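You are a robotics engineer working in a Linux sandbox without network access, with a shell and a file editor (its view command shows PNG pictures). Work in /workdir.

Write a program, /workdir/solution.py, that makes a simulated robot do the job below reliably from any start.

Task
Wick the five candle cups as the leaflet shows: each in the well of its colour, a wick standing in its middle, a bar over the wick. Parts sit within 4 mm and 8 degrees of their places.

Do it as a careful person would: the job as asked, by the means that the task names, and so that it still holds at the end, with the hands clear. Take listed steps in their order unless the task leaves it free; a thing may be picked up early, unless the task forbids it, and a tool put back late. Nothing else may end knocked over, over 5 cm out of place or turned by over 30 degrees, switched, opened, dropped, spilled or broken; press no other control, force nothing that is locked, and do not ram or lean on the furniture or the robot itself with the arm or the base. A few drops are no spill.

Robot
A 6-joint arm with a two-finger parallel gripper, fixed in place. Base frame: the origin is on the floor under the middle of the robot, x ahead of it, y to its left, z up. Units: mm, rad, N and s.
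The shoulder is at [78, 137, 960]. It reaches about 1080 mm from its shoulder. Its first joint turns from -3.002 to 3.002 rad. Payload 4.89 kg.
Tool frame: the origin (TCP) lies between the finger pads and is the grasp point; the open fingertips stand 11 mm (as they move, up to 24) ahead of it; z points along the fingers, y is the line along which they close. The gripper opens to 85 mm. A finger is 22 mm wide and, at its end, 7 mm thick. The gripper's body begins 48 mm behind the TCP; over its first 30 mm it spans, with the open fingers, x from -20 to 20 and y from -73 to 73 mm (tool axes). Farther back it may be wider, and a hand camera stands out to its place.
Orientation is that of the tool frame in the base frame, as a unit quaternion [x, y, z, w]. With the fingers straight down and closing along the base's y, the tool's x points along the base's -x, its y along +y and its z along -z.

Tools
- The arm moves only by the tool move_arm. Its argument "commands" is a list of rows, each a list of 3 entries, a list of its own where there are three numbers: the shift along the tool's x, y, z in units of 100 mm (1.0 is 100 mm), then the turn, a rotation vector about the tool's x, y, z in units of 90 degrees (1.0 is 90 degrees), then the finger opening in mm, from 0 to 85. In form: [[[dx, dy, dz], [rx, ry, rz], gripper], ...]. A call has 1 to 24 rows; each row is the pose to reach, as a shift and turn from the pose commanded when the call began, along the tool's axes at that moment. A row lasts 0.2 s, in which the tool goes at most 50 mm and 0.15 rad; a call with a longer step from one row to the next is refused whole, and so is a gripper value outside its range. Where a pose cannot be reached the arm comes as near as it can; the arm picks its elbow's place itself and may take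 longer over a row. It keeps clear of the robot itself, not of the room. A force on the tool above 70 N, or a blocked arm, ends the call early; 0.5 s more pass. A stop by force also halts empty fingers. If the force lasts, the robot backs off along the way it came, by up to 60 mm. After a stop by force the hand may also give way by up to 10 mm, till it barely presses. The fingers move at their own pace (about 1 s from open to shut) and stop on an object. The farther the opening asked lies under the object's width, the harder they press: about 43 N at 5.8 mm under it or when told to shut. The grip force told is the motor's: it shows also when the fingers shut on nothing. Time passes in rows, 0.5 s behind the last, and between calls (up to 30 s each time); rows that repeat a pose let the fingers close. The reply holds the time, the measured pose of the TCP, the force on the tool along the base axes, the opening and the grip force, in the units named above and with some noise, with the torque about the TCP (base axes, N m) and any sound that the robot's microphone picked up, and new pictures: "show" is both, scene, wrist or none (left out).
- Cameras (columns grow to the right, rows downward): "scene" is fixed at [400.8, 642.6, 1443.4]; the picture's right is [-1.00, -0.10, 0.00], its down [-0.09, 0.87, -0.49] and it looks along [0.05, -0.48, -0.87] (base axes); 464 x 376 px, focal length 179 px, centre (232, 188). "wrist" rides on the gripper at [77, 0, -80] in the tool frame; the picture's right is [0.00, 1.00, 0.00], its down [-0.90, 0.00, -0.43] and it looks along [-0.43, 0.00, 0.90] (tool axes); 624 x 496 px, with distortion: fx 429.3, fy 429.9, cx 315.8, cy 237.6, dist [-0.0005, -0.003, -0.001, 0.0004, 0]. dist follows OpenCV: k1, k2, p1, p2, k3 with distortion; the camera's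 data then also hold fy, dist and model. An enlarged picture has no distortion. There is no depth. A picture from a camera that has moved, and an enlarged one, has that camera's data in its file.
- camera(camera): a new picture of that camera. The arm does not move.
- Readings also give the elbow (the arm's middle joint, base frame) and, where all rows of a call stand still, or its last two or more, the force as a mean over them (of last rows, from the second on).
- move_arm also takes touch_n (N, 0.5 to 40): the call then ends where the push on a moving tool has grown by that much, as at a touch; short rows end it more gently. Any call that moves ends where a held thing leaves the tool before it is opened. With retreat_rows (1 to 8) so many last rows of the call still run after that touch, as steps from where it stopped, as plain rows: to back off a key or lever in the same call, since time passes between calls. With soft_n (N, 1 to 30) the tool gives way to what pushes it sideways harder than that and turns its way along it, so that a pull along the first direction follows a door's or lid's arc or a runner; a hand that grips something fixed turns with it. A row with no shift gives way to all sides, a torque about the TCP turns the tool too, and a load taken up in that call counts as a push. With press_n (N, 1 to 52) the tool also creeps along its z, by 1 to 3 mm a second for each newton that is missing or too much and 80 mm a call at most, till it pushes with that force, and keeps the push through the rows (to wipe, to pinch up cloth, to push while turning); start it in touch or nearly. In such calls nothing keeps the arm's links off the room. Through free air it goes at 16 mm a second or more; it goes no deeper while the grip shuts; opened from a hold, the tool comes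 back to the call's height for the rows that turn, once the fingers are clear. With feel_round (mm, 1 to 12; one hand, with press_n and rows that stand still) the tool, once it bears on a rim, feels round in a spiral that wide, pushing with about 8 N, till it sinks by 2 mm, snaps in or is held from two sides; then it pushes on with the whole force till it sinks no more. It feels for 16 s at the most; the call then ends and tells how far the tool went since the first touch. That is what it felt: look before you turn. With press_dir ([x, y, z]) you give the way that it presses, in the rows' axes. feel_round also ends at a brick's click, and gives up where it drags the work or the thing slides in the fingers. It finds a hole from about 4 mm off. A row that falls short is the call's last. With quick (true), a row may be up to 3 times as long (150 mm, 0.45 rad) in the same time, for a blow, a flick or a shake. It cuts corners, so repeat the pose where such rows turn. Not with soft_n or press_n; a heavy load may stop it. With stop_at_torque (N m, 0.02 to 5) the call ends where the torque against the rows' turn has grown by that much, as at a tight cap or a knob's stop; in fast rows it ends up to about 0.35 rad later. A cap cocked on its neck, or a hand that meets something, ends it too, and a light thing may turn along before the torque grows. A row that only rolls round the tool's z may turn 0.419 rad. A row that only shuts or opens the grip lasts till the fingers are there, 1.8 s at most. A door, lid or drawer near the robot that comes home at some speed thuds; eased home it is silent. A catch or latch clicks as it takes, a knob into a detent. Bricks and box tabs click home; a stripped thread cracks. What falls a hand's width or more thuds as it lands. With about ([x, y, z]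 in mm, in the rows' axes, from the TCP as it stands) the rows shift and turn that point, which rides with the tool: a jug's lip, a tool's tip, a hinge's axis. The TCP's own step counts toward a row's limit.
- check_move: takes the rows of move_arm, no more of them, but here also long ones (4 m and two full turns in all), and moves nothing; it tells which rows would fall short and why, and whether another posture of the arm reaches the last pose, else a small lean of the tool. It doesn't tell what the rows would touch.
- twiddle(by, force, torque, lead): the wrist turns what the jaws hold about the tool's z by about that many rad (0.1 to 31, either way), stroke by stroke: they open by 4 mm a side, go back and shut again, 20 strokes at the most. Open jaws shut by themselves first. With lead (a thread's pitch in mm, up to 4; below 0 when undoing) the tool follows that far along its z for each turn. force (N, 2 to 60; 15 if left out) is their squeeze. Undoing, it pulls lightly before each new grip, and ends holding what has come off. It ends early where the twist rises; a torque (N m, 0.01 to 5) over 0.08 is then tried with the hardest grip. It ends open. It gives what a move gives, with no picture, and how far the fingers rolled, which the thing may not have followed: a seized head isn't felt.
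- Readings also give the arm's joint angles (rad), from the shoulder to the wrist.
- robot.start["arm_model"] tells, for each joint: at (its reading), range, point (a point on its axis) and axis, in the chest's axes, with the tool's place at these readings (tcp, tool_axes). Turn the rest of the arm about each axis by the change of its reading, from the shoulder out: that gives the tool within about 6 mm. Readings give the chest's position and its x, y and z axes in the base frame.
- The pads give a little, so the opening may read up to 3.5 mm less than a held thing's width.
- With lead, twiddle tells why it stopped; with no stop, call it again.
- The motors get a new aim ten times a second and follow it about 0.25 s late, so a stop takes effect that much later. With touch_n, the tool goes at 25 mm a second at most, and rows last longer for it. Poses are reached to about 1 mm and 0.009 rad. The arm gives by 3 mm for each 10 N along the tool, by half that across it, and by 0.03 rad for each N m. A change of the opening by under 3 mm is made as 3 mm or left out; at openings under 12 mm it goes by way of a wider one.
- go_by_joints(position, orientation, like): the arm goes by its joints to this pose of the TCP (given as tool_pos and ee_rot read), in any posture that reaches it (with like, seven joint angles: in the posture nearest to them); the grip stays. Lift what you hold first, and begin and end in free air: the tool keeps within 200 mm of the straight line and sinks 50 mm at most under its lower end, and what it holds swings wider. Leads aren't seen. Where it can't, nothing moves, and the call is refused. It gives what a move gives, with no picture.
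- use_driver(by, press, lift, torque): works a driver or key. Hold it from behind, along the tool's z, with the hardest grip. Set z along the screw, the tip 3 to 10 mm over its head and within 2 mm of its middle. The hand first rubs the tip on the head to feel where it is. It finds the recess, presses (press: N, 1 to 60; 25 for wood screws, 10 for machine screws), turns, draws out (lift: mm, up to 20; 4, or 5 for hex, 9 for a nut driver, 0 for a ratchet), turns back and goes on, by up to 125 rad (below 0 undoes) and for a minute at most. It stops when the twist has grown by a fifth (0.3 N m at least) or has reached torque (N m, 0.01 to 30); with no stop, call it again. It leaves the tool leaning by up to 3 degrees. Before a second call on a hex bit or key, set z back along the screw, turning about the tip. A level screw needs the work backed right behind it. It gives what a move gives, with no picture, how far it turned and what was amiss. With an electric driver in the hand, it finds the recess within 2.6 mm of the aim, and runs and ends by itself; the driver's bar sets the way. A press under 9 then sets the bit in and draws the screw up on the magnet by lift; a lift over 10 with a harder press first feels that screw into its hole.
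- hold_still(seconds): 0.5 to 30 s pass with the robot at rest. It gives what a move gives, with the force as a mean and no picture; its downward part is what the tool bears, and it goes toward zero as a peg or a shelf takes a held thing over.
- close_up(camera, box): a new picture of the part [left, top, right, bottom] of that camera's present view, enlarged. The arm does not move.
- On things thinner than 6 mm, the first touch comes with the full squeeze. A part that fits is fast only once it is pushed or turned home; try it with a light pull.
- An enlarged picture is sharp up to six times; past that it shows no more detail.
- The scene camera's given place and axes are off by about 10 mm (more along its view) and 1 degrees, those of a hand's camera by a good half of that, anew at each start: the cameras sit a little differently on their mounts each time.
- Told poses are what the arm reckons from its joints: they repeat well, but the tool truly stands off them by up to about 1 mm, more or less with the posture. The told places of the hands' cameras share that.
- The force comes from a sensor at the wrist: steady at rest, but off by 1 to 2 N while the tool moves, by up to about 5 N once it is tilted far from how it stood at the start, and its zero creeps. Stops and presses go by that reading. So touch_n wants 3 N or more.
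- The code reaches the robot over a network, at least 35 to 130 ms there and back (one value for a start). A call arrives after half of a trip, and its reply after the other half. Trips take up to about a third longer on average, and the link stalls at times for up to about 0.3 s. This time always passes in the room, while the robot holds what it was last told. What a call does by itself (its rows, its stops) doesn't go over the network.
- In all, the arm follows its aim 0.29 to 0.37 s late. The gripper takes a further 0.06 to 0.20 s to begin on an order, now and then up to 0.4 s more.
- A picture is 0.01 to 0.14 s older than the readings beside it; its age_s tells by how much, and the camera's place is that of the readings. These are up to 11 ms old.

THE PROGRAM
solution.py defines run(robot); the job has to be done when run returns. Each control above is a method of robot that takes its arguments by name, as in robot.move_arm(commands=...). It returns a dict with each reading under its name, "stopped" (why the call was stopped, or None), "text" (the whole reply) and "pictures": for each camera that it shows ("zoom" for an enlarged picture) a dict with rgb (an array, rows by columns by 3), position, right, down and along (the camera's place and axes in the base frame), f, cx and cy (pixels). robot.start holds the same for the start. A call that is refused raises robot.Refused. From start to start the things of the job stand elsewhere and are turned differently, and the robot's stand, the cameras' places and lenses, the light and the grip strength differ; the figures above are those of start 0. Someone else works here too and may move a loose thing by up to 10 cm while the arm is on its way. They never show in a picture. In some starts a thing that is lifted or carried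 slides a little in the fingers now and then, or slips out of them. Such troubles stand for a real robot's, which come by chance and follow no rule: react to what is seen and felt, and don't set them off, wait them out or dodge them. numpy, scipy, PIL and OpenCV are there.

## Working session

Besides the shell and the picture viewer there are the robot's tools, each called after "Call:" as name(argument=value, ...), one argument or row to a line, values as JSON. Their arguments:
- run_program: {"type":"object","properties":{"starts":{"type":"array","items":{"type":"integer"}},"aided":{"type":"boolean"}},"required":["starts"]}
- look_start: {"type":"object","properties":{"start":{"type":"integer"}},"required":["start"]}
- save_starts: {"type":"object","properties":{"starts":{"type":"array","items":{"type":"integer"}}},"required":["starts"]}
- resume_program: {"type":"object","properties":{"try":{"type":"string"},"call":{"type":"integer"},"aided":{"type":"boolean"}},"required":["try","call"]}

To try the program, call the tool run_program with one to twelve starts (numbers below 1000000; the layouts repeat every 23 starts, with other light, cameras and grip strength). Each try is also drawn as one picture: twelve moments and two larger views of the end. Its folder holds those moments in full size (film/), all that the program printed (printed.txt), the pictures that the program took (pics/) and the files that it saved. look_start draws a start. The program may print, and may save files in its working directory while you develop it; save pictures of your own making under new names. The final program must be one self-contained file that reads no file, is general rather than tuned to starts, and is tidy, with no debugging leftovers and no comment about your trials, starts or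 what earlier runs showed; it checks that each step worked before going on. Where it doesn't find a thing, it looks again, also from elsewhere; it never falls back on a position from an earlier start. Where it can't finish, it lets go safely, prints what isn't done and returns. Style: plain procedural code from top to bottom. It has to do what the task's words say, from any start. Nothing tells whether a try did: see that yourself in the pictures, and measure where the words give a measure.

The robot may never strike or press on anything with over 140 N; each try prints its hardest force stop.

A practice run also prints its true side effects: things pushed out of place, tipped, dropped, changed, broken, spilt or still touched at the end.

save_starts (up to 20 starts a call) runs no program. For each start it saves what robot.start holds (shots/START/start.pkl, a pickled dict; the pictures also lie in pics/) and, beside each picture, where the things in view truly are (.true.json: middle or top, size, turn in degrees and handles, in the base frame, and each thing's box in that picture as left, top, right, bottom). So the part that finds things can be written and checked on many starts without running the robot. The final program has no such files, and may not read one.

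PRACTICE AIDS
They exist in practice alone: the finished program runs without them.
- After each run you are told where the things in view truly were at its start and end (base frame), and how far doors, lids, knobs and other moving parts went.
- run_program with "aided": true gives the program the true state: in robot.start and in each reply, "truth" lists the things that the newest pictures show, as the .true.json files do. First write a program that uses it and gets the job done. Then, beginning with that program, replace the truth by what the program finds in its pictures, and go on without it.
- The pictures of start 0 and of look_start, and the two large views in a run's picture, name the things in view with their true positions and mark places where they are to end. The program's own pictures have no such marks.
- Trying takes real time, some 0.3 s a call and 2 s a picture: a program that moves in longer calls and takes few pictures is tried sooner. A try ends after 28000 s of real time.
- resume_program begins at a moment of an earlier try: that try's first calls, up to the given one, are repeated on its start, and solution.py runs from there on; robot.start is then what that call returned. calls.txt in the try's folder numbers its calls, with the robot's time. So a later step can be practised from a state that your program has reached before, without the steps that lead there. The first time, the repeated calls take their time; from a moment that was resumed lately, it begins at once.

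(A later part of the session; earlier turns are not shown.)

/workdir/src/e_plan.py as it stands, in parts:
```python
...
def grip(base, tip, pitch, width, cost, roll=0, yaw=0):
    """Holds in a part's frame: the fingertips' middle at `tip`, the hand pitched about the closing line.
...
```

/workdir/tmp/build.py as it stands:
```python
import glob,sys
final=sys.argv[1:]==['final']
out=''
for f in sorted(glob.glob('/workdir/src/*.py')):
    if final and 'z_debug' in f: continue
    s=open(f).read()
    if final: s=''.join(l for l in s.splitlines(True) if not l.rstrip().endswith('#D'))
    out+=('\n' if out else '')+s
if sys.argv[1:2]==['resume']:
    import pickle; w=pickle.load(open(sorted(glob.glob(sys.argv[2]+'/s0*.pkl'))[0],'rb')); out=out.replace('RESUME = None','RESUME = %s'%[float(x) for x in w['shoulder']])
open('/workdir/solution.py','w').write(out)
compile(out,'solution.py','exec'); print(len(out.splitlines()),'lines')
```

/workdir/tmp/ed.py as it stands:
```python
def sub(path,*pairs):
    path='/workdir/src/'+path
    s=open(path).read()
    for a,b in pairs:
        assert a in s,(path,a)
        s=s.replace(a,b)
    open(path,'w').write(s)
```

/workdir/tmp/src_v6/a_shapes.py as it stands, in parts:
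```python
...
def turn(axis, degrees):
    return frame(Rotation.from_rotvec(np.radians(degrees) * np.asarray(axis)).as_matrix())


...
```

```bash
cd /workdir; wc -l src/*; grep -n "def grips" -A75 src/e_plan.py
```

```text
  277 src/a_shapes.py
  310 src/b_vision.py
  293 src/c_find.py
  243 src/d_motion.py
  200 src/e_plan.py
  193 src/f_look.py
  329 src/g_job.py
   73 src/z_debug.py
 1918 total
48:def grips(kind):
49-    holds = []
50-    for pitch in (0, 15, -15, 25, -25, 35, -35, 45, -45, 60, -60, 90, -90, 120, -120, 135, -135, 150, -150, 180):
51-        sine, cosine = np.sin(np.radians(pitch)), np.cos(np.radians(pitch))
52-        if kind == "bar":
53-            holds += bar_grips(pitch, sine, cosine)
54-        if kind == "cup":
55-            holds += grip(np.eye(4), (-10 * sine, 0, 3.5 * cosine), pitch, 52, 0)
56-        if kind == "wick":
57-            holds += wick_grips(pitch, cosine)
58-    return sorted(holds, key=lambda hold: hold.cost + (lean(hold.pose) / 15) ** 2)
59-
60-
61-def turned(kind, pose):
62-    """The poses that look the same as this one."""
63-    return [pose @ turn(Z, yaw) for yaw in range(0, 360, 180 if kind == "bar" else 10)]
64-
65-
66-def easiest(world, bodies, poses, hand, hold, bound):
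67-    """Among (cost, pose) of a part, the one that is easiest for the hand at `hand` in the part's frame."""
68-    options = []
69-    for extra, pose in poses:
70-        tool = pose @ hand
71-        cost = extra + (lean(tool) / 10) ** 2
72-        if cost < bound and lean(tool) < 67 and abs(tool[2, 1]) < 0.65:
73-            spare = min(reach_left(world, backed_off(tool, height), ARM_FOLDED) for height in (0, 70))
74-            roll = roll_of(world, tool)
75-            if spare > 8 and abs(roll) < ROLL_LIMIT:
76-                options.append((cost + max(0, 40 - spare) / 5 + 0.6 * abs(roll + 0.5), len(options), pose))
77-    best = bound, None
78-    for cost, _, pose in sorted(options):
79-        tight = 0
80-        for height, gap in ((0, hold.opening), (0, hold.width), (25, hold.opening), (55, hold.opening)):
81-            if cost + tight < best[0]:
82-                tight = max(tight, crowding(world, bodies, backed_off(pose @ hand, height), gap))
83-        if cost + tight < best[0]:
84-            best = cost + tight, pose
85-    return best
86-
87-
88-def seat(world, kind, well):
89-    """Where a part of this kind belongs at a well."""
90-    if kind == "cup":
91-        return world.jig @ shift(*WELLS[well]) @ shift(0, 0, 27.5 - WELL_DEPTH)
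92-    cup = seat(world, "cup", well)
93-    return cup @ shift(0, 0, CUP_FLOOR + 12.5) if kind == "wick" else cup @ shift(0, 0, 29.5) @ turn(Z, 90)
94-
95-
96-def sits_rightly(kind, pose, place):
97-    skew = angle(pose[:3, 0], place[:3, 0]) if kind == "bar" else 0
98-    return (distance(pose, place) < (6 if kind == "cup" else 3.5)
99-            and angle(pose[:3, 2], Z) < 6 and min(skew, 180 - skew) < 6)
100-
101-
102-def seated(world, kind, well):
103-    """The part that sits rightly at this well, or None."""
104-    place = seat(world, kind, well)
105-    for part in world.parts:
106-        if part.kind == kind and part.colour in (None, well) and sits_rightly(kind, part.pose, place):
107-            return part
108-    return None
109-
110-
111-def resting(world, kind, spot, attitude):
112-    """The pose of a part in this attitude a little above a spot on the board."""
113-    pose = world.board @ shift(*spot) @ attitude
114-    return shift(0, 0, world.board[2, 3] - extent(kind, pose)[0] + (4 if kind == "bar" else 1)) @ pose
115-
116-
117-def free_spot(world, part):
118-    """The spot on the board that is farthest from all else, where a part can be set down for a new hold."""
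119-    spots, bodies = grid(range(-240, 121, 30), (-85, -55, -25), [0]), obstacles(world, part)
120-    points = carry(world.board, spots + 15 * Z)
121-    free = np.min([gap_to(body, points) for body in bodies], axis=0)
122-    return spots[np.argmax(np.minimum(free, 130) - 0.03 * norm(points - part.pose[:3, 3], axis=1))]
123-
```

```bash
cd /workdir; sed -n 1,47p src/e_plan.py; sed -n 123,200p src/e_plan.py
```

```text
# ---------------------------------------------------------------- choosing how to take and set down a part

def grip(base, tip, pitch, width, cost, roll=0, yaw=0):
    """Holds in a part's frame: the fingertips' middle at `tip`, the hand pitched about the closing line.

    The hand may come down rolled or yawed against the part; the closing fingers then turn the part true.
    """
    pose = base @ shift(*tip) @ pointing_down(0, pitch) @ shift(0, 0, -fingertip(width))
    approach = shift(tip[0], 0, 0) @ turn(Z, yaw) @ turn(X, roll) @ shift(-tip[0], 0, 0) @ pose
    spanned = (width + 22 * abs(np.sin(np.radians(yaw)))) / np.cos(np.radians(yaw))
    return [Record(pose=pose, approach=approach, yaw=yaw, width=width, opening=min(spanned + play, 85),
                   cost=cost + extra) for play, extra in ((18, 0), (9, 6))]


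def bar_grips(pitch, sine, cosine):
    """Holds by the ends, across the width and across the thickness."""
    holds, pointing, sideways = [], -np.array([sine, 0, cosine]), np.array([-cosine, 0, sine])
    for (overlap, cost), x in itertools.product(((8.5, 4), (6.5, 10)), (0, 6, -6)):
        depth = overlap - 8 * abs(sine) - 6 * abs(cosine)
        holds += grip(turn(Z, 90), depth * pointing + x * sideways, pitch, 66, cost + abs(x))
    for x, cost, thickness in ((0, 0, 8), (16, 5, 8), (-16, 5, 8), (30, 45, 12), (-30, 45, 12)):
        if abs(pitch) > 45:
            break
        tip = np.array((x, 0, (-2.5 if pitch else -0.8) + 11 * abs(sine)))
        for yaw in (0, 25, -25, 50, -50) if abs(x) < 20 else (0,):
            holds += grip(np.eye(4), tip, pitch, 16, cost + 0.6 * abs(yaw), yaw=yaw)
            holds += grip(turn(X, 180), tip - (2 if pitch else 3.5) * Z, pitch, 16, cost + 10 + 0.6 * abs(yaw),
                          yaw=yaw)
        for sign in (1, -1):
            holds += grip(np.eye(4), tip - Z, pitch, 16, cost + 28, roll=15 * sign)
            on_side = shift(0, 0, 6 - thickness / 2) @ turn(X, 90 * sign)
            for roll, yaw in ((0, 0), (15, 0), (-15, 0), (0, 30), (0, -30)):
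                holds += grip(on_side, tip, pitch, thickness, cost + 15 + abs(roll + yaw), roll, yaw)
    return holds


def wick_grips(pitch, cosine):
    """Holds at the top of a standing wick, and across the rod of a lying one."""
    holds = grip(np.eye(4), 25 * Z, pitch, 3.5, 0) if abs(pitch) <= 35 else []
    if -90 <= pitch <= -25 or pitch == 90:
        for along, depth, cost in ((-2, 4.3, 10), (-17, 4.3, 22), (-2, 1.3, 70)):
            holds += grip(np.eye(4), (np.sign(pitch) * (11 * cosine - depth), 0, along), pitch, 3.5, cost)
    return holds


@lru_cache(maxsize=None)


def destinations(world, part, well):
    """Where a part may be brought, the best first: to its seat, or onto the board upright, lying or as it is.

    Each is given as the well (or None), the poses with their costs, and the solids around them.
    """
    kind = part.kind
    if well is not None:
        place, under = seat(world, kind, well), [seated(world, other, well) for other in KINDS[:KINDS.index(kind)]]
        rim = [solid(seat(world, "cup", well), (0, 0, 27.5), 26, wall=3.7, margin=0.3, comfort=0)] if under else []
        yield (well, [(0, tipped(pose, 8) if kind == "wick" else pose) for pose in turned(kind, place)],
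               close_to(obstacles(world, part, *under), place[:3, 3], 380) + rim)
    spot = free_spot(world, part)
    bodies = close_to(obstacles(world, part), carry(world.board, spot), 380)
    tilts = [(0, turn(X, 0))] + {"bar": [(6, turn(X, 25)), (6, turn(X, -25))],
                                 "cup": [(12, turn(Y, 15)), (12, turn(Y, -15))], "wick": []}[kind]
    headings = (90, 270, 60, 120, 240, 300, 0, 180) if kind == "bar" else range(0, 360, 30)
    yield None, [(cost, resting(world, kind, spot, turn(Z, yaw) @ tilt))
                 for cost, tilt in tilts for yaw in headings], bodies
    over = {"bar": [turn(Z, 90) @ turn(X, 90), turn(Z, 90) @ turn(X, -90)],
            "cup": [turn(Y, 90), turn(Y, -90)], "wick": [turn(Y, 96), turn(Y, -96)]}[kind]
    yield None, [(0, resting(world, kind, spot, turn(Z, yaw) @ lying)) for lying in over for yaw in (0, 180)], bodies
    yield None, [(0, resting(world, kind, spot, frame(world.board[:3, :3].T @ part.pose[:3, :3])))], bodies


def misgiving(part, tool):
    """A cost for coming at a part in a way that has failed before."""
    return 50 * sum(angle(tool[:3, 2], failed[:3, 2]) < 18 and angle(tool[:3, 1], failed[:3, 1]) < 25
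                    for failed in part.failed_tools)


def is_hemmed_in(world, bodies, bar, hold):
    """Whether a hold that turns a bar on the ground would push it against something."""
    if not hold.yaw:
        return False
    points = carry(bar @ hold.approach @ inv(hold.pose), EDGES["bar"][:, :3])
    gaps = [points[:, 2] - ground(world, points)] + [gap_to(body, points) for body in bodies]
    return np.min(gaps) < -2.3


def plan_pick(world, part, well, tight=False):
    """The easiest hold that brings a part to a well, or else to where it is easier to take; or None.

    In a tight plan the hold is shallower, and the hand may come closer than usual to the things around.
    """
    here = [Record(**{**vars(body), "margin": 0.6 * body.margin - 1.4 if tight else body.margin})
            for body in close_to(obstacles(world, part), part.pose[:3, 3], 380)]
    start = part.pose if part.kind == "bar" else about_axis(part.pose[:3, 3], part.pose[:3, 2])
    poses, holds = turned(part.kind, shift(0, 0, 2 if tight else 0) @ start), grips(part.kind)
    for target, goals, there in destinations(world, part, well):
        best, possible = Record(cost=150, hold=None), []
        for hold in holds:
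            starts = [(hold.cost + misgiving(part, pose @ hold.approach), pose) for pose in poses]
            cost, pose = easiest(world, here, starts, hold.approach, hold, best.cost)
            if pose is not None and not is_hemmed_in(world, here, pose, hold):
                possible.append(hold)
                put_cost, goal = easiest(world, there, goals, hold.pose, hold, best.cost - cost)
                if goal is not None:
                    best = Record(cost=cost + put_cost, hold=hold, tool=pose @ hold.approach, well=target)
        if best.hold:
            return best
        holds = possible
    return None


def plan_put(world, well):
    """The well (or None) and the pose to bring the held part to, as it now sits in the hand.

    Where nothing else suits, it goes onto the board as it hangs from a hand that points down.
    """
    for target, goals, there in destinations(world, world.held, well):
        raised = [(cost + 30, shift(0, 0, 4) @ pose) for cost, pose in goals if target is None]
        _, goal = easiest(world, there, goals + raised, inv(world.in_hand), world.hold, 150)
        if goal is not None:
            return target, goal
    tool = rolled(world, carry(world.board, free_spot(world, world.held)), -Z, 0)
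    return None, shift(0, 0, world.board[2, 3] - underside(world, tool)) @ tool @ world.in_hand
```

```bash
cd /workdir; cat src/g_job.py
```

```text
# ---------------------------------------------------------------- taking and setting down

# How far over its seat a part is held for the look before it goes in, and how far over it begins to go in.
LOOK_HEIGHT = {"cup": 58, "wick": 66, "bar": 52}
ENTRY_HEIGHT = {"cup": WELL_DEPTH, "wick": 48, "bar": CUP_FLOOR + 25}
MOST_FAILURES = 7


def aside(world, tool, way):
    """The pose, shifted level along the fingers' closing line: toward the robot, or below 0 away from it."""
    side = unit(tool[:3, 1] * (1, 1, 0))
    return shift(*side * way * np.copysign(1, side @ (world.shoulder - tool[:3, 3]))) @ tool


def past_bar(world, tool):
    """The pose, shifted across the held bar, so that the camera sees what lies under it."""
    if abs(world.in_hand[1, 0]) < 0.7:
        return aside(world, tool, 32)
    return shift(*-30 * unit(tool[:3, 0] * (1, 1, 0))) @ tool


def approach(world, part, plan, leeway):
    """Go over a part, see it from there and correct the plan; tells whether the plan is still good."""
    world.opening = plan.hold.opening
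    rise = extent(part.kind, part.pose)[1] + 16 - underside(world, plan.tool)
    if part.kind == "bar" and part.pose[2, 3] > world.jig[2, 3] + 30:
        rise += 25
    view = travel(world, within_reach(world, backed_off(plan.tool, rise)))
    pose, mark = refit(world, [view], part, part.pose)
    dbg(world, 'pick', view, part.kind, pose, mark, part.pose) #D
    if mark < ACCEPT[part.kind]:
        raise Trouble(f"a {part.kind} isn't where it was")
    change = twist_of(inv(part.pose) @ pose)
    plan.tool, part.pose = pose @ inv(part.pose) @ plan.tool, pose
    if norm(change[3:5]) > 1:
        raise Trouble(f"a {part.kind} lies the other way round")
    grounded = crowding(world, [], shift(0, 0, 3) @ plan.tool, world.opening) == np.inf
    if norm(change[:3]) > 2.5 * leeway or norm(change[3:]) > 0.1 * leeway or grounded:
        return False
    if not can_pass(world, [plan.tool, within_reach(world, backed_off(plan.tool, 130))]):
        raise Trouble(f"the arm doesn't get at a {part.kind} this way")
    return True


def close_on(world, part, plan):
    """Go down to a part and shut the fingers on it."""
    over = backed_off(plan.tool, world.tool[2, 3] - plan.tool[2, 3] - 6)
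    missed = feel_down(world, [over, plan.tool], 4)
    if missed > 2.5:
        raise Trouble(f"the fingers met something on their way to a {part.kind}")
    if world.reply["stopped"]:
        move(world, [shift(0, 0, 1) @ world.tool])
    set_opening(world, plan.hold.width - 7)
    log('  grip missed %.1f gap %.1f force %.0f' % (missed, world.gap, world.reply["grasp_force"]), world.reply["stopped"]) #D
    if not holds(world, plan.hold.width):
        set_opening(world, plan.hold.opening)
        raise Trouble(f"the fingers didn't close on a {part.kind}")


def pick(world, part, well):
    """Take a part, with a hold that suits its way to the well; gives the well, or None if none does."""
    if part.kind == "cup" and abs(part.pose[2, 2]) < 0.7:
        look_for_mouth(world, part)
    for attempt in range(4):
        plan = plan_pick(world, part, well) or plan_pick(world, part, well, tight=True)
        if plan is None:
            raise Trouble(f"no way to hold a {part.kind}")
        log('pick', part.kind, part.pose[:3, 3], 'tilt %d -> well' % angle(part.pose[:3, 2], Z), well, plan.well, 'cost %d grip %d/%d lean %d askew' % (plan.cost, plan.hold.width, plan.hold.opening, lean(plan.tool)), np.degrees(twist_of(plan.hold.approach @ inv(plan.hold.pose))[3:])) #D
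        try:
            if approach(world, part, plan, leeway=1 + attempt / 2):
                close_on(world, part, plan)
                break
            if attempt == 3:
                raise Trouble(f"the views of a {part.kind} don't agree")
        except Trouble:
            part.failed_tools.append(plan.tool)
            raise
    forget(world, part)
    part.failed_tools, error = [], (inv(world.tool) @ plan.tool)[:3, 3]
    world.held, world.hold, world.in_hand = part, plan.hold, shift(error[0], 0, error[2]) @ inv(plan.hold.pose)
    return plan.well


def find_held(world, view):
    """The held part's pose in the tool's frame, or None; it may have slid or swung between the pads."""
    kind, expected = world.held.kind, view.tool @ world.in_hand
    pivot, axes = view.tool @ shift(0, 0, fingertip(world.gap) - 7), view.tool[:3, :3].T
    pose = fit([view], kind, expected, slack=(1, 1, 0.3, 0.02, 0.02, 0.02) if kind == "wick" else LOOSE)
    mark = score([view], kind, pose) if kind == "wick" and distance(pose, expected) < 1.5 else 0
    for pitches, reach, enough, lead in (((0,), 4, 1, 0.04), (span(48, 6), 14, 0.6, 0.12)):
        if mark < enough:
            guesses = [pivot @ turn(Y, pitch) @ inv(pivot) @ expected for pitch in pitches]
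            found = best_fit([view], kind, guesses, grid(span(reach, 1), [0], span(reach, 1)) @ axes, 2,
                             slack=(2, 2, 2, 0.05, 0.05, 0.05))
            if found[1] > mark + lead:
                pose, mark = found
    dbg(world, 'hold', view, kind, pose, mark, expected) #D
    return inv(view.tool) @ pose if mark > 0.42 else None


def measure_entry(world, view, well):
    """Where the held part has to go in at a well, and where it has to end: two level shifts from its seat."""
    kind = world.held.kind
    hide_held(world, view)
    place = seat(world, kind, well)
    if kind == "cup":
        views = screened([view], obstacles(world)[1:], place[:3, 3], 200)
        jig, mark = best_fit(views, "jig", [world.jig], grid(span(4, 1), span(4, 1), [0]), 1.5, slack=FLAT)
        entry = end = carry(jig, WELLS[well])
        dbg(world, 'jig', views[0], 'jig', jig, mark, world.jig) #D
    else:
        views = screened([view], obstacles(world, seated(world, "cup", well)), place[:3, 3])
        cup, mark = best_fit(views, "cup", [seat(world, "cup", well)], grid(span(4, 1), span(4, 1), [0]), 1.5,
                             slack=FLAT)
        dbg(world, 'target', views[0], 'cup', cup, mark, seat(world, "cup", well)) #D
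        entry = end = cup[:3, 3]
    if kind == "bar":
        wick, wick_mark = refit_in_cup(world, [view], cup, seated(world, "wick", well))
        dbg(world, 'target', view, 'wick', wick, wick_mark, seated(world, "wick", well).pose) #D
        entry, mark = carry(wick, 40 * Z), min(mark, wick_mark)
    if mark < 0.35:
        raise Trouble(f"the place for the {kind} isn't as it was")
    return [shift(*(point - place[:3, 3])[:2], 0) for point in (entry, end)]


def insert(world, view, well, goal):
    """Lower the held part into its seat, and tell whether it got there.

    A wick comes down tipped and a little short, and then slides until the tab's low edge meets the wall
    of the recess in the cup's floor.
    """
    kind, hand = world.held.kind, inv(world.in_hand)
    entry, end = [offset @ goal @ shift(-1.7 if kind == "wick" else 0, 0, 0) @ hand
                  for offset in measure_entry(world, view, well)]
    above, near = [shift(0, 0, height) @ entry for height in (LOOK_HEIGHT[kind] - 4, ENTRY_HEIGHT[kind] + 10)]
    move_freely(world, [above, above, near], step=25)
    path = [shift(0, 0, ENTRY_HEIGHT[kind] - 8) @ entry, shift(0, 0, -3) @ end]
    missed = feel_down(world, path, 8 if kind == "cup" else 3) - 3
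    log('  put missed %.1f' % missed, 'off', (world.tool[:3, 3] - path[-1][:3, 3])[:2], 'force', world.reply['force'], short(world.reply["stopped"])) #D
    if missed > (5 if kind == "wick" else 2.5):
        move_freely(world, [shift(0, 0, LOOK_HEIGHT[kind] - missed) @ world.tool], step=20)
        return False
    if kind == "wick":
        home = shift(*3.7 * goal[:2, 0], missed) @ end
        move(world, [home, home], step=1.5, touch_n=4)
        log('  slid off', (world.tool[:3, 3] - home[:3, 3]), 'force', world.reply['force'], short(world.reply["stopped"])) #D
    return True


def shows_wick(world, views, well):
    """Whether one of the views shows the wick of a well standing in its place."""
    wick = seated(world, "wick", well)
    return any(refit_in_cup(world, [view], seat(world, "cup", well), wick)[1] > 0.5 for view in views)


def check_seat(world, part, well):
    """Tell from above whether the part sits rightly, from one side and if in doubt from the other too.

    A bar has to have its wick through it; a wick that doesn't show there is no longer counted on.
    """
    above, place, views = world.tool, seat(world, part.kind, well), []
    world.opening = 85
    for way in (32, -32):
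        views.append(move_freely(world, [aside(world, above, way)], step=12, picture=True))
        if part.kind == "wick":
            part.pose, mark = refit_in_cup(world, views, seat(world, "cup", well), part)
        else:
            part.pose, mark = refit(world, views, part, place)
        dbg(world, 'left', views[-1], part.kind, part.pose, mark, place) #D
        threaded = part.kind != "bar" or shows_wick(world, views[-1:], well)
        if threaded and mark > ACCEPT[part.kind] and seated(world, part.kind, well):
            return True
    if part.kind == "bar" and not shows_wick(world, views + close_views(world, well), well):
        forget(world, seated(world, "wick", well))
    return False


def put(world, well):
    """Set the held part into its seat at a well, or else onto the board, and see how it came to rest."""
    part, kind = world.held, world.held.kind
    for attempt in range(8):
        target, goal = plan_put(world, well if attempt < 5 else None)
        hover = shift(0, 0, 40 if target is None else LOOK_HEIGHT[kind]) @ goal @ inv(world.in_hand)
        view = travel(world, past_bar(world, hover) if kind == "bar" and target is not None else hover)
        if not holds(world, world.hold.width):
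            raise Trouble(f"the {kind} has slipped out")
        thought, seen = world.in_hand, find_held(world, view)
        if seen is not None:
            world.in_hand, change = seen, twist_of(inv(thought) @ seen)
            if (norm(change[:3]) > 3.5 or norm(change[3:]) > 0.09) and attempt < 7:
                continue
        if target is None:
            feel_down(world, [shift(0, 0, -12) @ goal @ inv(world.in_hand)], 3)
            break
        if seen is None:
            well = None
        elif insert(world, view, target, goal):
            break
        elif attempt >= 2:
            raise Trouble(f"the {kind} doesn't go in")
    part.pose = world.tool @ world.in_hand
    let_go(world)
    world.parts.append(part)
    move_freely(world, [backed_off(world.tool, 8), aloft(world, world.tool, 12)], step=30)
    if target is None or not check_seat(world, part, target):
        part.failures += 1
        look_around(world, part.pose[:3, 3])


# ---------------------------------------------------------------- the job

def open_wells(world, kind):
    """The wells that are ready for a part of this kind and don't have it yet, the farthest first."""
    before = KINDS[:KINDS.index(kind)]
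    wells = [well for well in ALL_WELLS
             if not seated(world, kind, well) and all(seated(world, other, well) for other in before)]
    return sorted(wells, key=lambda well: carry(inv(world.board) @ world.jig, WELLS[well])[0])


def strays(world, kind, well):
    """The parts at a well that are in the way of one of this kind, the uppermost kind first."""
    return [part for other in KINDS[KINDS.index(kind):][::-1] for part in world.parts
            if part.kind == other and level_distance(part.pose, seat(world, "cup", well)) < 34]


def next_move(world, kind):
    """The part to take next and its well (None: out of the way), or None if there is nothing to be done.

    Parts that gave no trouble go first; among them the high-lying ones, which may rest on others.
    """
    done, choices = [seated(world, kind, well) for well in ALL_WELLS], []
    loose = [part for part in world.parts if part.kind == kind and not among(part, done)]
    for rank, well in enumerate(open_wells(world, kind)):
        suited = [part for part in loose if part.colour in (None, well)]
        for part in strays(world, kind, well)[:1] or suited:
            cost = part.failures + is_covered(world, part), rank, distance(part.pose, world.jig) - 10 * part.pose[2, 3]
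            if part.failures < MOST_FAILURES:
                choices.append((cost, part, well if among(part, suited) else None))
    return min(choices, key=lambda choice: choice[0])[1:] if choices else None


def carry_out(world, part, well):
    """Take a part and bring it to a well or out of the way; after a trouble, look and go on."""
    for attempt in range(5):
        try:
            if not world.held:
                well = pick(world, part, well)
            ready = attempt < 2 and well in open_wells(world, part.kind) and not strays(world, part.kind, well)
            put(world, well if ready else None)
        except Trouble as trouble:
            print(f"Looking again: {trouble}")
            log('TROUBLE', world.tool[:3, 3], trouble) #D
            part.failures += 1
            place = world.tool if world.held or world.reply["stopped"] else part.pose
            back_off(world)
            look_around(world, place[:3, 3])
        if not world.held:
            return
    raise Trouble(f"the {part.kind} can't be set down")


def undone(world):
    return [(kind, well) for kind in KINDS for well in ALL_WELLS if not seated(world, kind, well)]


def do_step(world, kind):
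    """Give every well that is ready for it a part of this kind, and check the result."""
    searches = iter((SURVEY + JIG_VIEWS, WIDER_SURVEY, SURVEY + JIG_VIEWS))
    for _ in range(25):
        if not open_wells(world, kind):
            break
        chosen = next_move(world, kind)
        if chosen:
            carry_out(world, *chosen)
            continue
        places = next(searches, None)
        if places is None:
            break
        take_stock(world, look(world, places))
        for well in ALL_WELLS:
            if open_wells(world, kind) and not next_move(world, kind):
                inspect(world, well)
    look_at_jig(world)


def do_job(world):
    """Do the steps in their order; go back to an earlier one if its result doesn't hold."""
    rounds = dict.fromkeys(KINDS, 0)
    while True:
        due = [kind for kind in KINDS if open_wells(world, kind) and rounds[kind] < 3]
        if not due:
            return
        rounds[due[0]] += 1
        do_step(world, due[0])


def withdraw(world):
    """Set down what is still held, and raise the open hand clear of everything."""
    if world.held:
        spot = carry(world.board, free_spot(world, world.held))
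        over = aloft(world, shift(*(spot - (world.tool @ world.in_hand)[:3, 3])[:2], 0) @ world.tool)
        move(world, [aloft(world, world.tool), over])
        feel_down(world, [shift(0, 0, spot[2] - underside(world, world.tool)) @ world.tool], 3)
        let_go(world)
    move(world, [aloft(world, world.tool, 40)], step=25)


def run(robot):
    start = robot.start
    start = dbg_start(robot) #D
    shoulder = np.add(start["chest position"], start["arm_model"]["point"][0])
    world = Record(robot=robot, shoulder=shoulder, camera_place=told_place(start), mount=np.eye(4),
                   offset=np.zeros(3), opening=85, parts=[], held=None)
    take_reply(world, start)
    dbg_begin(world) #D
    try:
        find_workplace(world)
    except (Trouble, robot.Refused) as trouble:
        print(f"Not done: all cups, wicks and bars; {trouble}")
        return
    try:
        do_job(world)
    except (Trouble, robot.Refused) as trouble:
        print(f"Stopped: {trouble}")
    withdraw(world)
    for kind, well in undone(world):
        print(f"Not done: the {kind} at well {well + 1}.")
    dbg_end(world) #D
```

```bash
cd /workdir; cp -r src tmp/src_v7; cat tmp/why.py; python - <<'E'
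exec(open('/workdir/tmp/ed.py').read())
sub('e_plan.py',('''            holds += grip(np.eye(4), (-10 * sine, 0, 3.5 * cosine), pitch, 52, 0)
''','''            holds += cup_grips(pitch, sine, cosine)
'''),('''def wick_grips(pitch, cosine):''','''def cup_grips(pitch, sine, cosine):
    """Holds across a cup, and between the foot and the rim of a lying one."""
    holds = grip(np.eye(4), (-10 * sine, 0, 3.5 * cosine), pitch, 52, 0)
    return holds + (grip(turn(X, 90), 8 * Z, 0, 55, 20) if pitch == 0 else [])


def wick_grips(pitch, cosine):'''))
E
python tmp/build.py; python tmp/why.py runs/025_start135/s0076.pkl cup 10; cat src/a_shapes.py | sed -n 1,140p
```

```text
exec(open('/workdir/tmp/sv.py').read())
MINSP=8
def why(w,p,n=16):
    here=close_to(obstacles(w,p),p.pose[:3,3],380)
    start=p.pose if p.kind=='bar' else about_axis(p.pose[:3,3],p.pose[:3,2])
    rows=[]
    for h in grips(p.kind):
        for pose in turned(p.kind,start):
            tool=pose@h.approach
            if lean(tool)>67 or abs(tool[2,1])>.65: continue
            sp=[reach_left(w,backed_off(tool,k),ARM_FOLDED) for k in (0,70)]
            if min(sp)<MINSP: continue
            worst=(99,)
            for height,gap in ((0,h.opening),(0,h.width),(25,h.opening),(55,h.opening)):
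                pts,r=arm_balls(w,backed_off(tool,height),gap)
                g=pts[:,2]-r-ground(w,pts)
                worst=min(worst,(g.min(),'ground',height,(inv(tool)@np.r_[pts[np.argmin(g)],1])[:3].round().astype(int).tolist()))
                for k,b in enumerate(here): worst=min(worst,((gap_to(b,pts)-r).min()-b.margin,'body %s'%inv(b.inverse)[:3,3].round(),height,(inv(tool)@np.r_[pts[np.argmin(gap_to(b,pts)-r)],1])[:3].round().astype(int).tolist()))
            rows.append((worst[0],'w %d/%d cost %.0f lean %.0f dir %.0f reach %s roll %.1f'%(h.width,h.opening,h.cost,lean(tool),heading(tool[:3,2]),np.round(sp),roll_of(w,tool)),worst[1:]))
    for r in sorted(rows,key=lambda r:-r[0])[:n]: print('%.1f'%r[0],*r[1:])
def odd(w,kind):
    return [p for p in w.parts if p.kind==kind and not among(p,[seated(w,kind,k) for k in ALL_WELLS])]
if __name__=='__main__' and len(sys.argv)>2:
    w=W(sys.argv[1])
    for p in odd(w,sys.argv[2]):
        print(p.kind,p.pose[:3,3],'axis',p.pose[:3,2].round(2).tolist(),'board',carry(inv(w.board),p.pose[:3,3]),'shoulder',w.shoulder,'board heading',heading(w.board[:3,0]))
        p.failed_tools=[]
        print([ (lambda pl: pl and (round(pl.cost),pl.well,round(lean(pl.tool))))(plan_pick(w,p,0,lee)) for lee in (0,2)])
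        why(w,p,int(sys.argv[3]) if len(sys.argv)>3 else 10)
1931 lines
cup [-34.  359.7 762.9] axis [0.21, 0.98, 0.03] board [-438.9 -225.2   13.8] shoulder [ 60.    0.  959.9] board heading -0.08648096427896695
[None, None]
13.4 w 55/73 cost 20 lean 60 dir 167 reach [71. 68.] roll 0.6 ('body [-215.  405.  749.]', 0, [11, -34, 20])
13.4 w 55/64 cost 26 lean 60 dir 167 reach [71. 68.] roll 0.6 ('body [-215.  405.  749.]', 0, [11, -34, 20])
11.0 w 55/73 cost 20 lean 50 dir 167 reach [50. 47.] roll 0.8 ('body [-215.  405.  749.]', 0, [11, -34, 20])
11.0 w 55/64 cost 26 lean 50 dir 167 reach [50. 47.] roll 0.8 ('body [-215.  405.  749.]', 0, [11, -34, 20])
8.8 w 55/73 cost 20 lean 40 dir 166 reach [37. 35.] roll 1.0 ('body [-215.  405.  749.]', 0, [11, -34, 20])
8.8 w 55/64 cost 26 lean 40 dir 166 reach [37. 35.] roll 1.0 ('body [-215.  405.  749.]', 0, [11, -34, 20])
6.6 w 55/73 cost 20 lean 30 dir 165 reach [34. 31.] roll 1.2 ('body [-215.  405.  749.]', 0, [11, -34, 20])
6.3 w 55/64 cost 26 lean 30 dir 165 reach [34. 31.] roll 1.2 ('body [-215.  405.  749.]', 55, [39, -39, -30])
1.6 w 55/73 cost 20 lean 20 dir 163 reach [39. 37.] roll 1.4 ('body [-215.  405.  749.]', 0, [20, -64, -24])
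1.5 w 55/64 cost 26 lean 20 dir 163 reach [39. 37.] roll 1.4 ('body [-215.  405.  749.]', 25, [29, -67, -50])
"""Wick five candle cups: cups into the wells of their colours, then wicks, then bars.

Lengths are in mm. A pose is a 4 x 4 matrix in the base frame. A part's own frame lies at its
middle, with z pointing up when it stands as it should.
"""
import itertools
from functools import lru_cache
from types import SimpleNamespace as Record

import cv2
import numpy as np
from numpy.linalg import inv, norm
from scipy.spatial.transform import Rotation

X, Y, Z = np.eye(3)

CAMERA_PLACE = (77, 0, -80)
CAMERA_AXES = np.array([(0, 1, 0), (-0.9028, 0, -0.43), (-0.43, 0, 0.9028)]).T

# The jig's and the board's frames lie in their top faces, with x along their length.
JIG_SIZE = (370, 96, 25)
WELLS = np.array([(72.0 * k, 8, 0) for k in range(-2, 3)])
ALL_WELLS = range(len(WELLS))
LABELS = np.array([(72.0 * k, -34, 0.5) for k in range(-2, 3)])
WELL_DEPTH = 12
CUP_FLOOR = 6.5
BOARD_SIZE = (860, 300, 9)
RAILS = [(x, 35, 6) for x in (233, 267, 333, 367)]
RAIL_SIZE = (6, 140, 12)
# The leaflet's frame lies in the middle of its lower edge; the sheet leans back from there.
LEAFLET_SIZE = (420, 326)
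LEAFLET_LEAN = 36
KINDS = ("cup", "wick", "bar")
HALF_HEIGHT = {"cup": 27.5, "wick": 40, "bar": 6}
ROD_RADIUS = 1.75
BAR_PROFILE = [(33, 6), (-33, 6), (-33, -6), (-28.7, -6), (-27, -2), (27, -2), (28.7, -6), (33, -6)]


# ---------------------------------------------------------------- poses

def frame(rotation=np.eye(3), position=(0, 0, 0)):
    pose = np.eye(4)
    pose[:3, :3], pose[:3, 3] = rotation, position
    return pose


def shift(*offset):
    return frame(position=offset)


def turn(axis, degrees):
    return frame(Rotation.from_rotvec(np.radians(degrees) * np.asarray(axis)).as_matrix())


def twist(vector):
    return frame(Rotation.from_rotvec(vector[3:]).as_matrix(), vector[:3])


def twist_of(pose):
    return np.r_[pose[:3, 3], Rotation.from_matrix(pose[:3, :3]).as_rotvec()]


def carry(pose, points):
    return np.asarray(points) @ pose[:3, :3].T + pose[:3, 3]


def unit(vector):
    return vector / (norm(vector, axis=-1, keepdims=True) + 1e-12)


def angle(a, b):
    return np.degrees(np.arccos(np.clip(unit(a) @ unit(b), -1, 1)))


def heading(vector):
    return np.degrees(np.arctan2(vector[1], vector[0]))


def distance(a, b):
    return norm(a[:3, 3] - b[:3, 3])


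def level_distance(a, b):
    return norm(a[:2, 3] - b[:2, 3])


def about_axis(position, axis):
    """Pose of a round part with this axis; its y is level."""
    return shift(*position) @ turn(Z, heading(axis)) @ turn(Y, angle(axis, Z))


def tipped(wick, degrees, yaw=0):
    """A wick's pose, tipped about its tab toward this heading in its own frame."""
    return wick @ shift(0, 0, -40) @ turn(Z, yaw) @ turn(Y, degrees) @ turn(Z, -yaw) @ shift(0, 0, 40)


def grid(*axes):
    return np.array(list(itertools.product(*axes)), float)


def span(half, step):
    return np.arange(-half, half + 0.01, step)


# ---------------------------------------------------------------- outlines
# An outline's row holds a point, the edge's direction and the normals of the two faces there.

def line(a, b, normal, other=None, step=4.0):
    a, b = np.array(a, float), np.array(b, float)
    count = max(2, int(norm(b - a) / step))
    along = (np.arange(count)[:, None] + 0.5) / count
    rest = np.r_[unit(b - a), normal, normal if other is None else other]
    return np.c_[a + along * (b - a), np.tile(rest, (count, 1))]


def ring(centre, radius, count, up=0, out=0):
    """A circle between a face looking up (1) or down (-1) and one looking out (1) or in (-1)."""
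    turns = 2 * np.pi * np.arange(count) / count
    spokes = np.c_[np.cos(turns), np.sin(turns), np.zeros(count)]
    return np.c_[centre + radius * spokes, np.cross(Z, spokes),
                 np.tile(up * Z, (count, 1)), out * spokes]


def rectangle(centre, length, width, step):
    corners = centre + np.array([(1, 1, 0), (-1, 1, 0), (-1, -1, 0), (1, -1, 0)]) * (length / 2, width / 2, 0)
    return np.vstack([line(corners[k - 1], corners[k], Z, step=step) for k in range(4)])


def bar_edges():
    corners = np.array([(x, 0, z) for x, z in BAR_PROFILE])
    normals = unit(np.cross(Y, np.roll(corners, 1, axis=0) - corners)) * -1
    edges = [ring(6 * Z, 2.75, 12, up=1), ring(-2 * Z, 5, 12, up=-1)]
    for k, corner in enumerate(corners):
        edges += [line(corners[k - 1] + side, corner + side, normals[k], side, step=6)
                  for side in (8 * Y, -8 * Y)]
        if corner[2] != -2:
            edges.append(line(corner - 8 * Y, corner + 8 * Y, normals[k], normals[(k + 1) % 8], step=2.5))
    return np.vstack(edges)
```

```bash
cd /workdir; python - <<'E'
exec(open('/workdir/tmp/ed.py').read())
sub('e_plan.py',('''    return holds + (grip(turn(X, 90), 8 * Z, 0, 55, 20) if pitch == 0 else [])
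''','''    for yaw in (90, -90) if pitch == 0 else ():
        holds += grip(turn(Y, -90) @ turn(Z, yaw), 8 * Z, 0, 55, 20)
    return holds
'''))
E
python tmp/build.py; python tmp/why.py runs/025_start135/s0076.pkl cup 4; cat tmp/mc.py; cat runs/025_start135/calls.txt | sed -n 15,32p | cut -c1-150
```

```text
1933 lines
cup [-34.  359.7 762.9] axis [0.21, 0.98, 0.03] board [-438.9 -225.2   13.8] shoulder [ 60.    0.  959.9] board heading -0.08648096427896695
[(32, None, 30), (25, None, 20)]
13.4 w 55/73 cost 20 lean 60 dir 167 reach [71. 68.] roll 0.6 ('body [-215.  405.  749.]', 0, [11, -34, 20])
13.4 w 55/64 cost 26 lean 60 dir 167 reach [71. 68.] roll 0.6 ('body [-215.  405.  749.]', 0, [11, -34, 20])
11.0 w 55/73 cost 20 lean 50 dir 167 reach [50. 47.] roll -2.3 ('body [-215.  405.  749.]', 0, [-11, 34, 20])
11.0 w 55/73 cost 20 lean 50 dir 167 reach [50. 47.] roll 0.8 ('body [-215.  405.  749.]', 0, [11, -34, 20])
exec(open('/workdir/tmp/why.py').read().split("if __name__")[0])
import copy
kind=sys.argv[1]; N=int(sys.argv[2]); rng=np.random.default_rng(int(sys.argv[3]))
runs=sorted(glob.glob('runs/019_start*')+glob.glob('runs/021_start*'))
def stage(run):
    w=W(sorted(glob.glob(run+'/s0*.pkl'))[0]); w.held=None
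    for k in KINDS[:KINDS.index(kind)]:
        for j,p in enumerate([p for p in w.parts if p.kind==k][:5]): p.pose=seat(w,k,p.colour if k=='cup' else j)
    return w
fails=0;n=0;steps=[];T=[]
while n<N:
    run=runs[rng.integers(len(runs))]; w=stage(run)
    ps=[p for p in w.parts if p.kind==kind]; rng.shuffle(ps); p=ps[0]; done=rng.integers(5)
    wells=open_wells(w,kind)
    for q,j in zip(ps[1:1+done],wells): q.pose=seat(w,kind,q.colour if kind=='cup' else j)
    well=p.colour if kind=='cup' else (open_wells(w,kind) or [None])[0]
    if well is None: continue
    to=seat(w,kind,well)[:3,3]-p.pose[:3,3]
    xy=p.pose[:2,3]+unit(to)[:2]*rng.uniform(0,70)+rng.normal(0,35,2)
    att={'cup':[turn(Y,90),turn(Y,90),turn(Y,180)],'wick':[turn(Y,96)],'bar':[turn(X,0),turn(X,90),turn(X,180)]}[kind]
    a=rng.integers(len(att)); pose=shift(*xy,0)@turn(Z,rng.uniform(0,360))@att[a]
    pts=carry(pose,np.vstack([EDGES[kind][:,:3],HALF_HEIGHT[kind]*Z]))
    g=ground(w,pts)
    if g.max()!=g.min(): continue
    pose=shift(0,0,g[0]-pts[:,2].min())@pose
    pts=np.vstack([carry(pose,EDGES[kind][:,:3]),body_points(kind,pose)])
    if min(gap_to(b,pts).min() for b in obstacles(w,p))<-0.1: continue
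    p.pose=pose; n+=1; out=[]
    for step in range(6):
        if step==1 and out[0]=='none' or step==2:
            for q in ps[1:]:
                if not among(q,[seated(w,kind,j) for j in ALL_WELLS]): q.pose=seat(w,kind,q.colour if kind=='cup' else [j for j in open_wells(w,kind) if j!=well][0])
        t=time.time(); plan=plan_pick(w,p,well) or plan_pick(w,p,well,True); T.append(time.time()-t)
        if plan is None and step==0: out.append('none'); continue
        if plan is None: out.append('NONE'); break
        out.append('%s/%d'%(plan.well,plan.cost))
        if plan.well is not None: break
        w.held,w.hold,w.in_hand=p,plan.hold,inv(plan.hold.pose)
        _,goal=plan_put(w,None); w.held=None
        p.pose=goal
        if kind=='bar':
            roll=(np.degrees(np.arctan2(goal[2,1],goal[2,2]))+45)%90-45; p.pose=goal@turn(X,-roll)
        if kind=='cup':
            tl=angle(goal[:3,2],Z); p.pose=shift(*goal[:3,3])@turn(Z,heading(goal[:3,2]))@turn(Y,90*round(tl/90))
        p.pose=shift(0,0,w.board[2,3]-extent(kind,p.pose)[0])@p.pose
    else: out.append('LOOP')
    steps.append(len(out))
    if out[-1] in('NONE','LOOP'):
        fails+=1; q=Record(**vars(p)); 
        print(run[5:],'done',done,'att',a,'at',carry(inv(w.board),pose[:3,3]).round(),'hd %.0f'%heading(pose[:3,0 if kind=='bar' else 2]),'near %.0f'%min(gap_to(b,pts).min() for b in obstacles(w,p)),out,flush=True)
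        pickle.dump(vars(w),open('tmp/mc_%s_%d.pkl'%(kind,fails),'wb'))
print(kind,'fails',fails,'of',n,'steps',np.bincount(steps),'time',np.percentile(T,[50,90,100]))
15 44.6 s move_arm
16 47.0 s move_arm
17 82.2 s move_arm
18 82.4 s check_move
19 85.1 s move_arm
20 87.7 s move_arm
21 89.5 s move_arm
22 90.9 s move_arm
23 91.8 s move_arm
24 94.6 s move_arm
25 97.2 s move_arm
26 99.8 s move_arm
27 103.7 s move_arm
28 105.0 s move_arm
29 106.5 s move_arm
30 108.7 s move_arm
31 111.9 s move_arm
32 115.1 s move_arm
```

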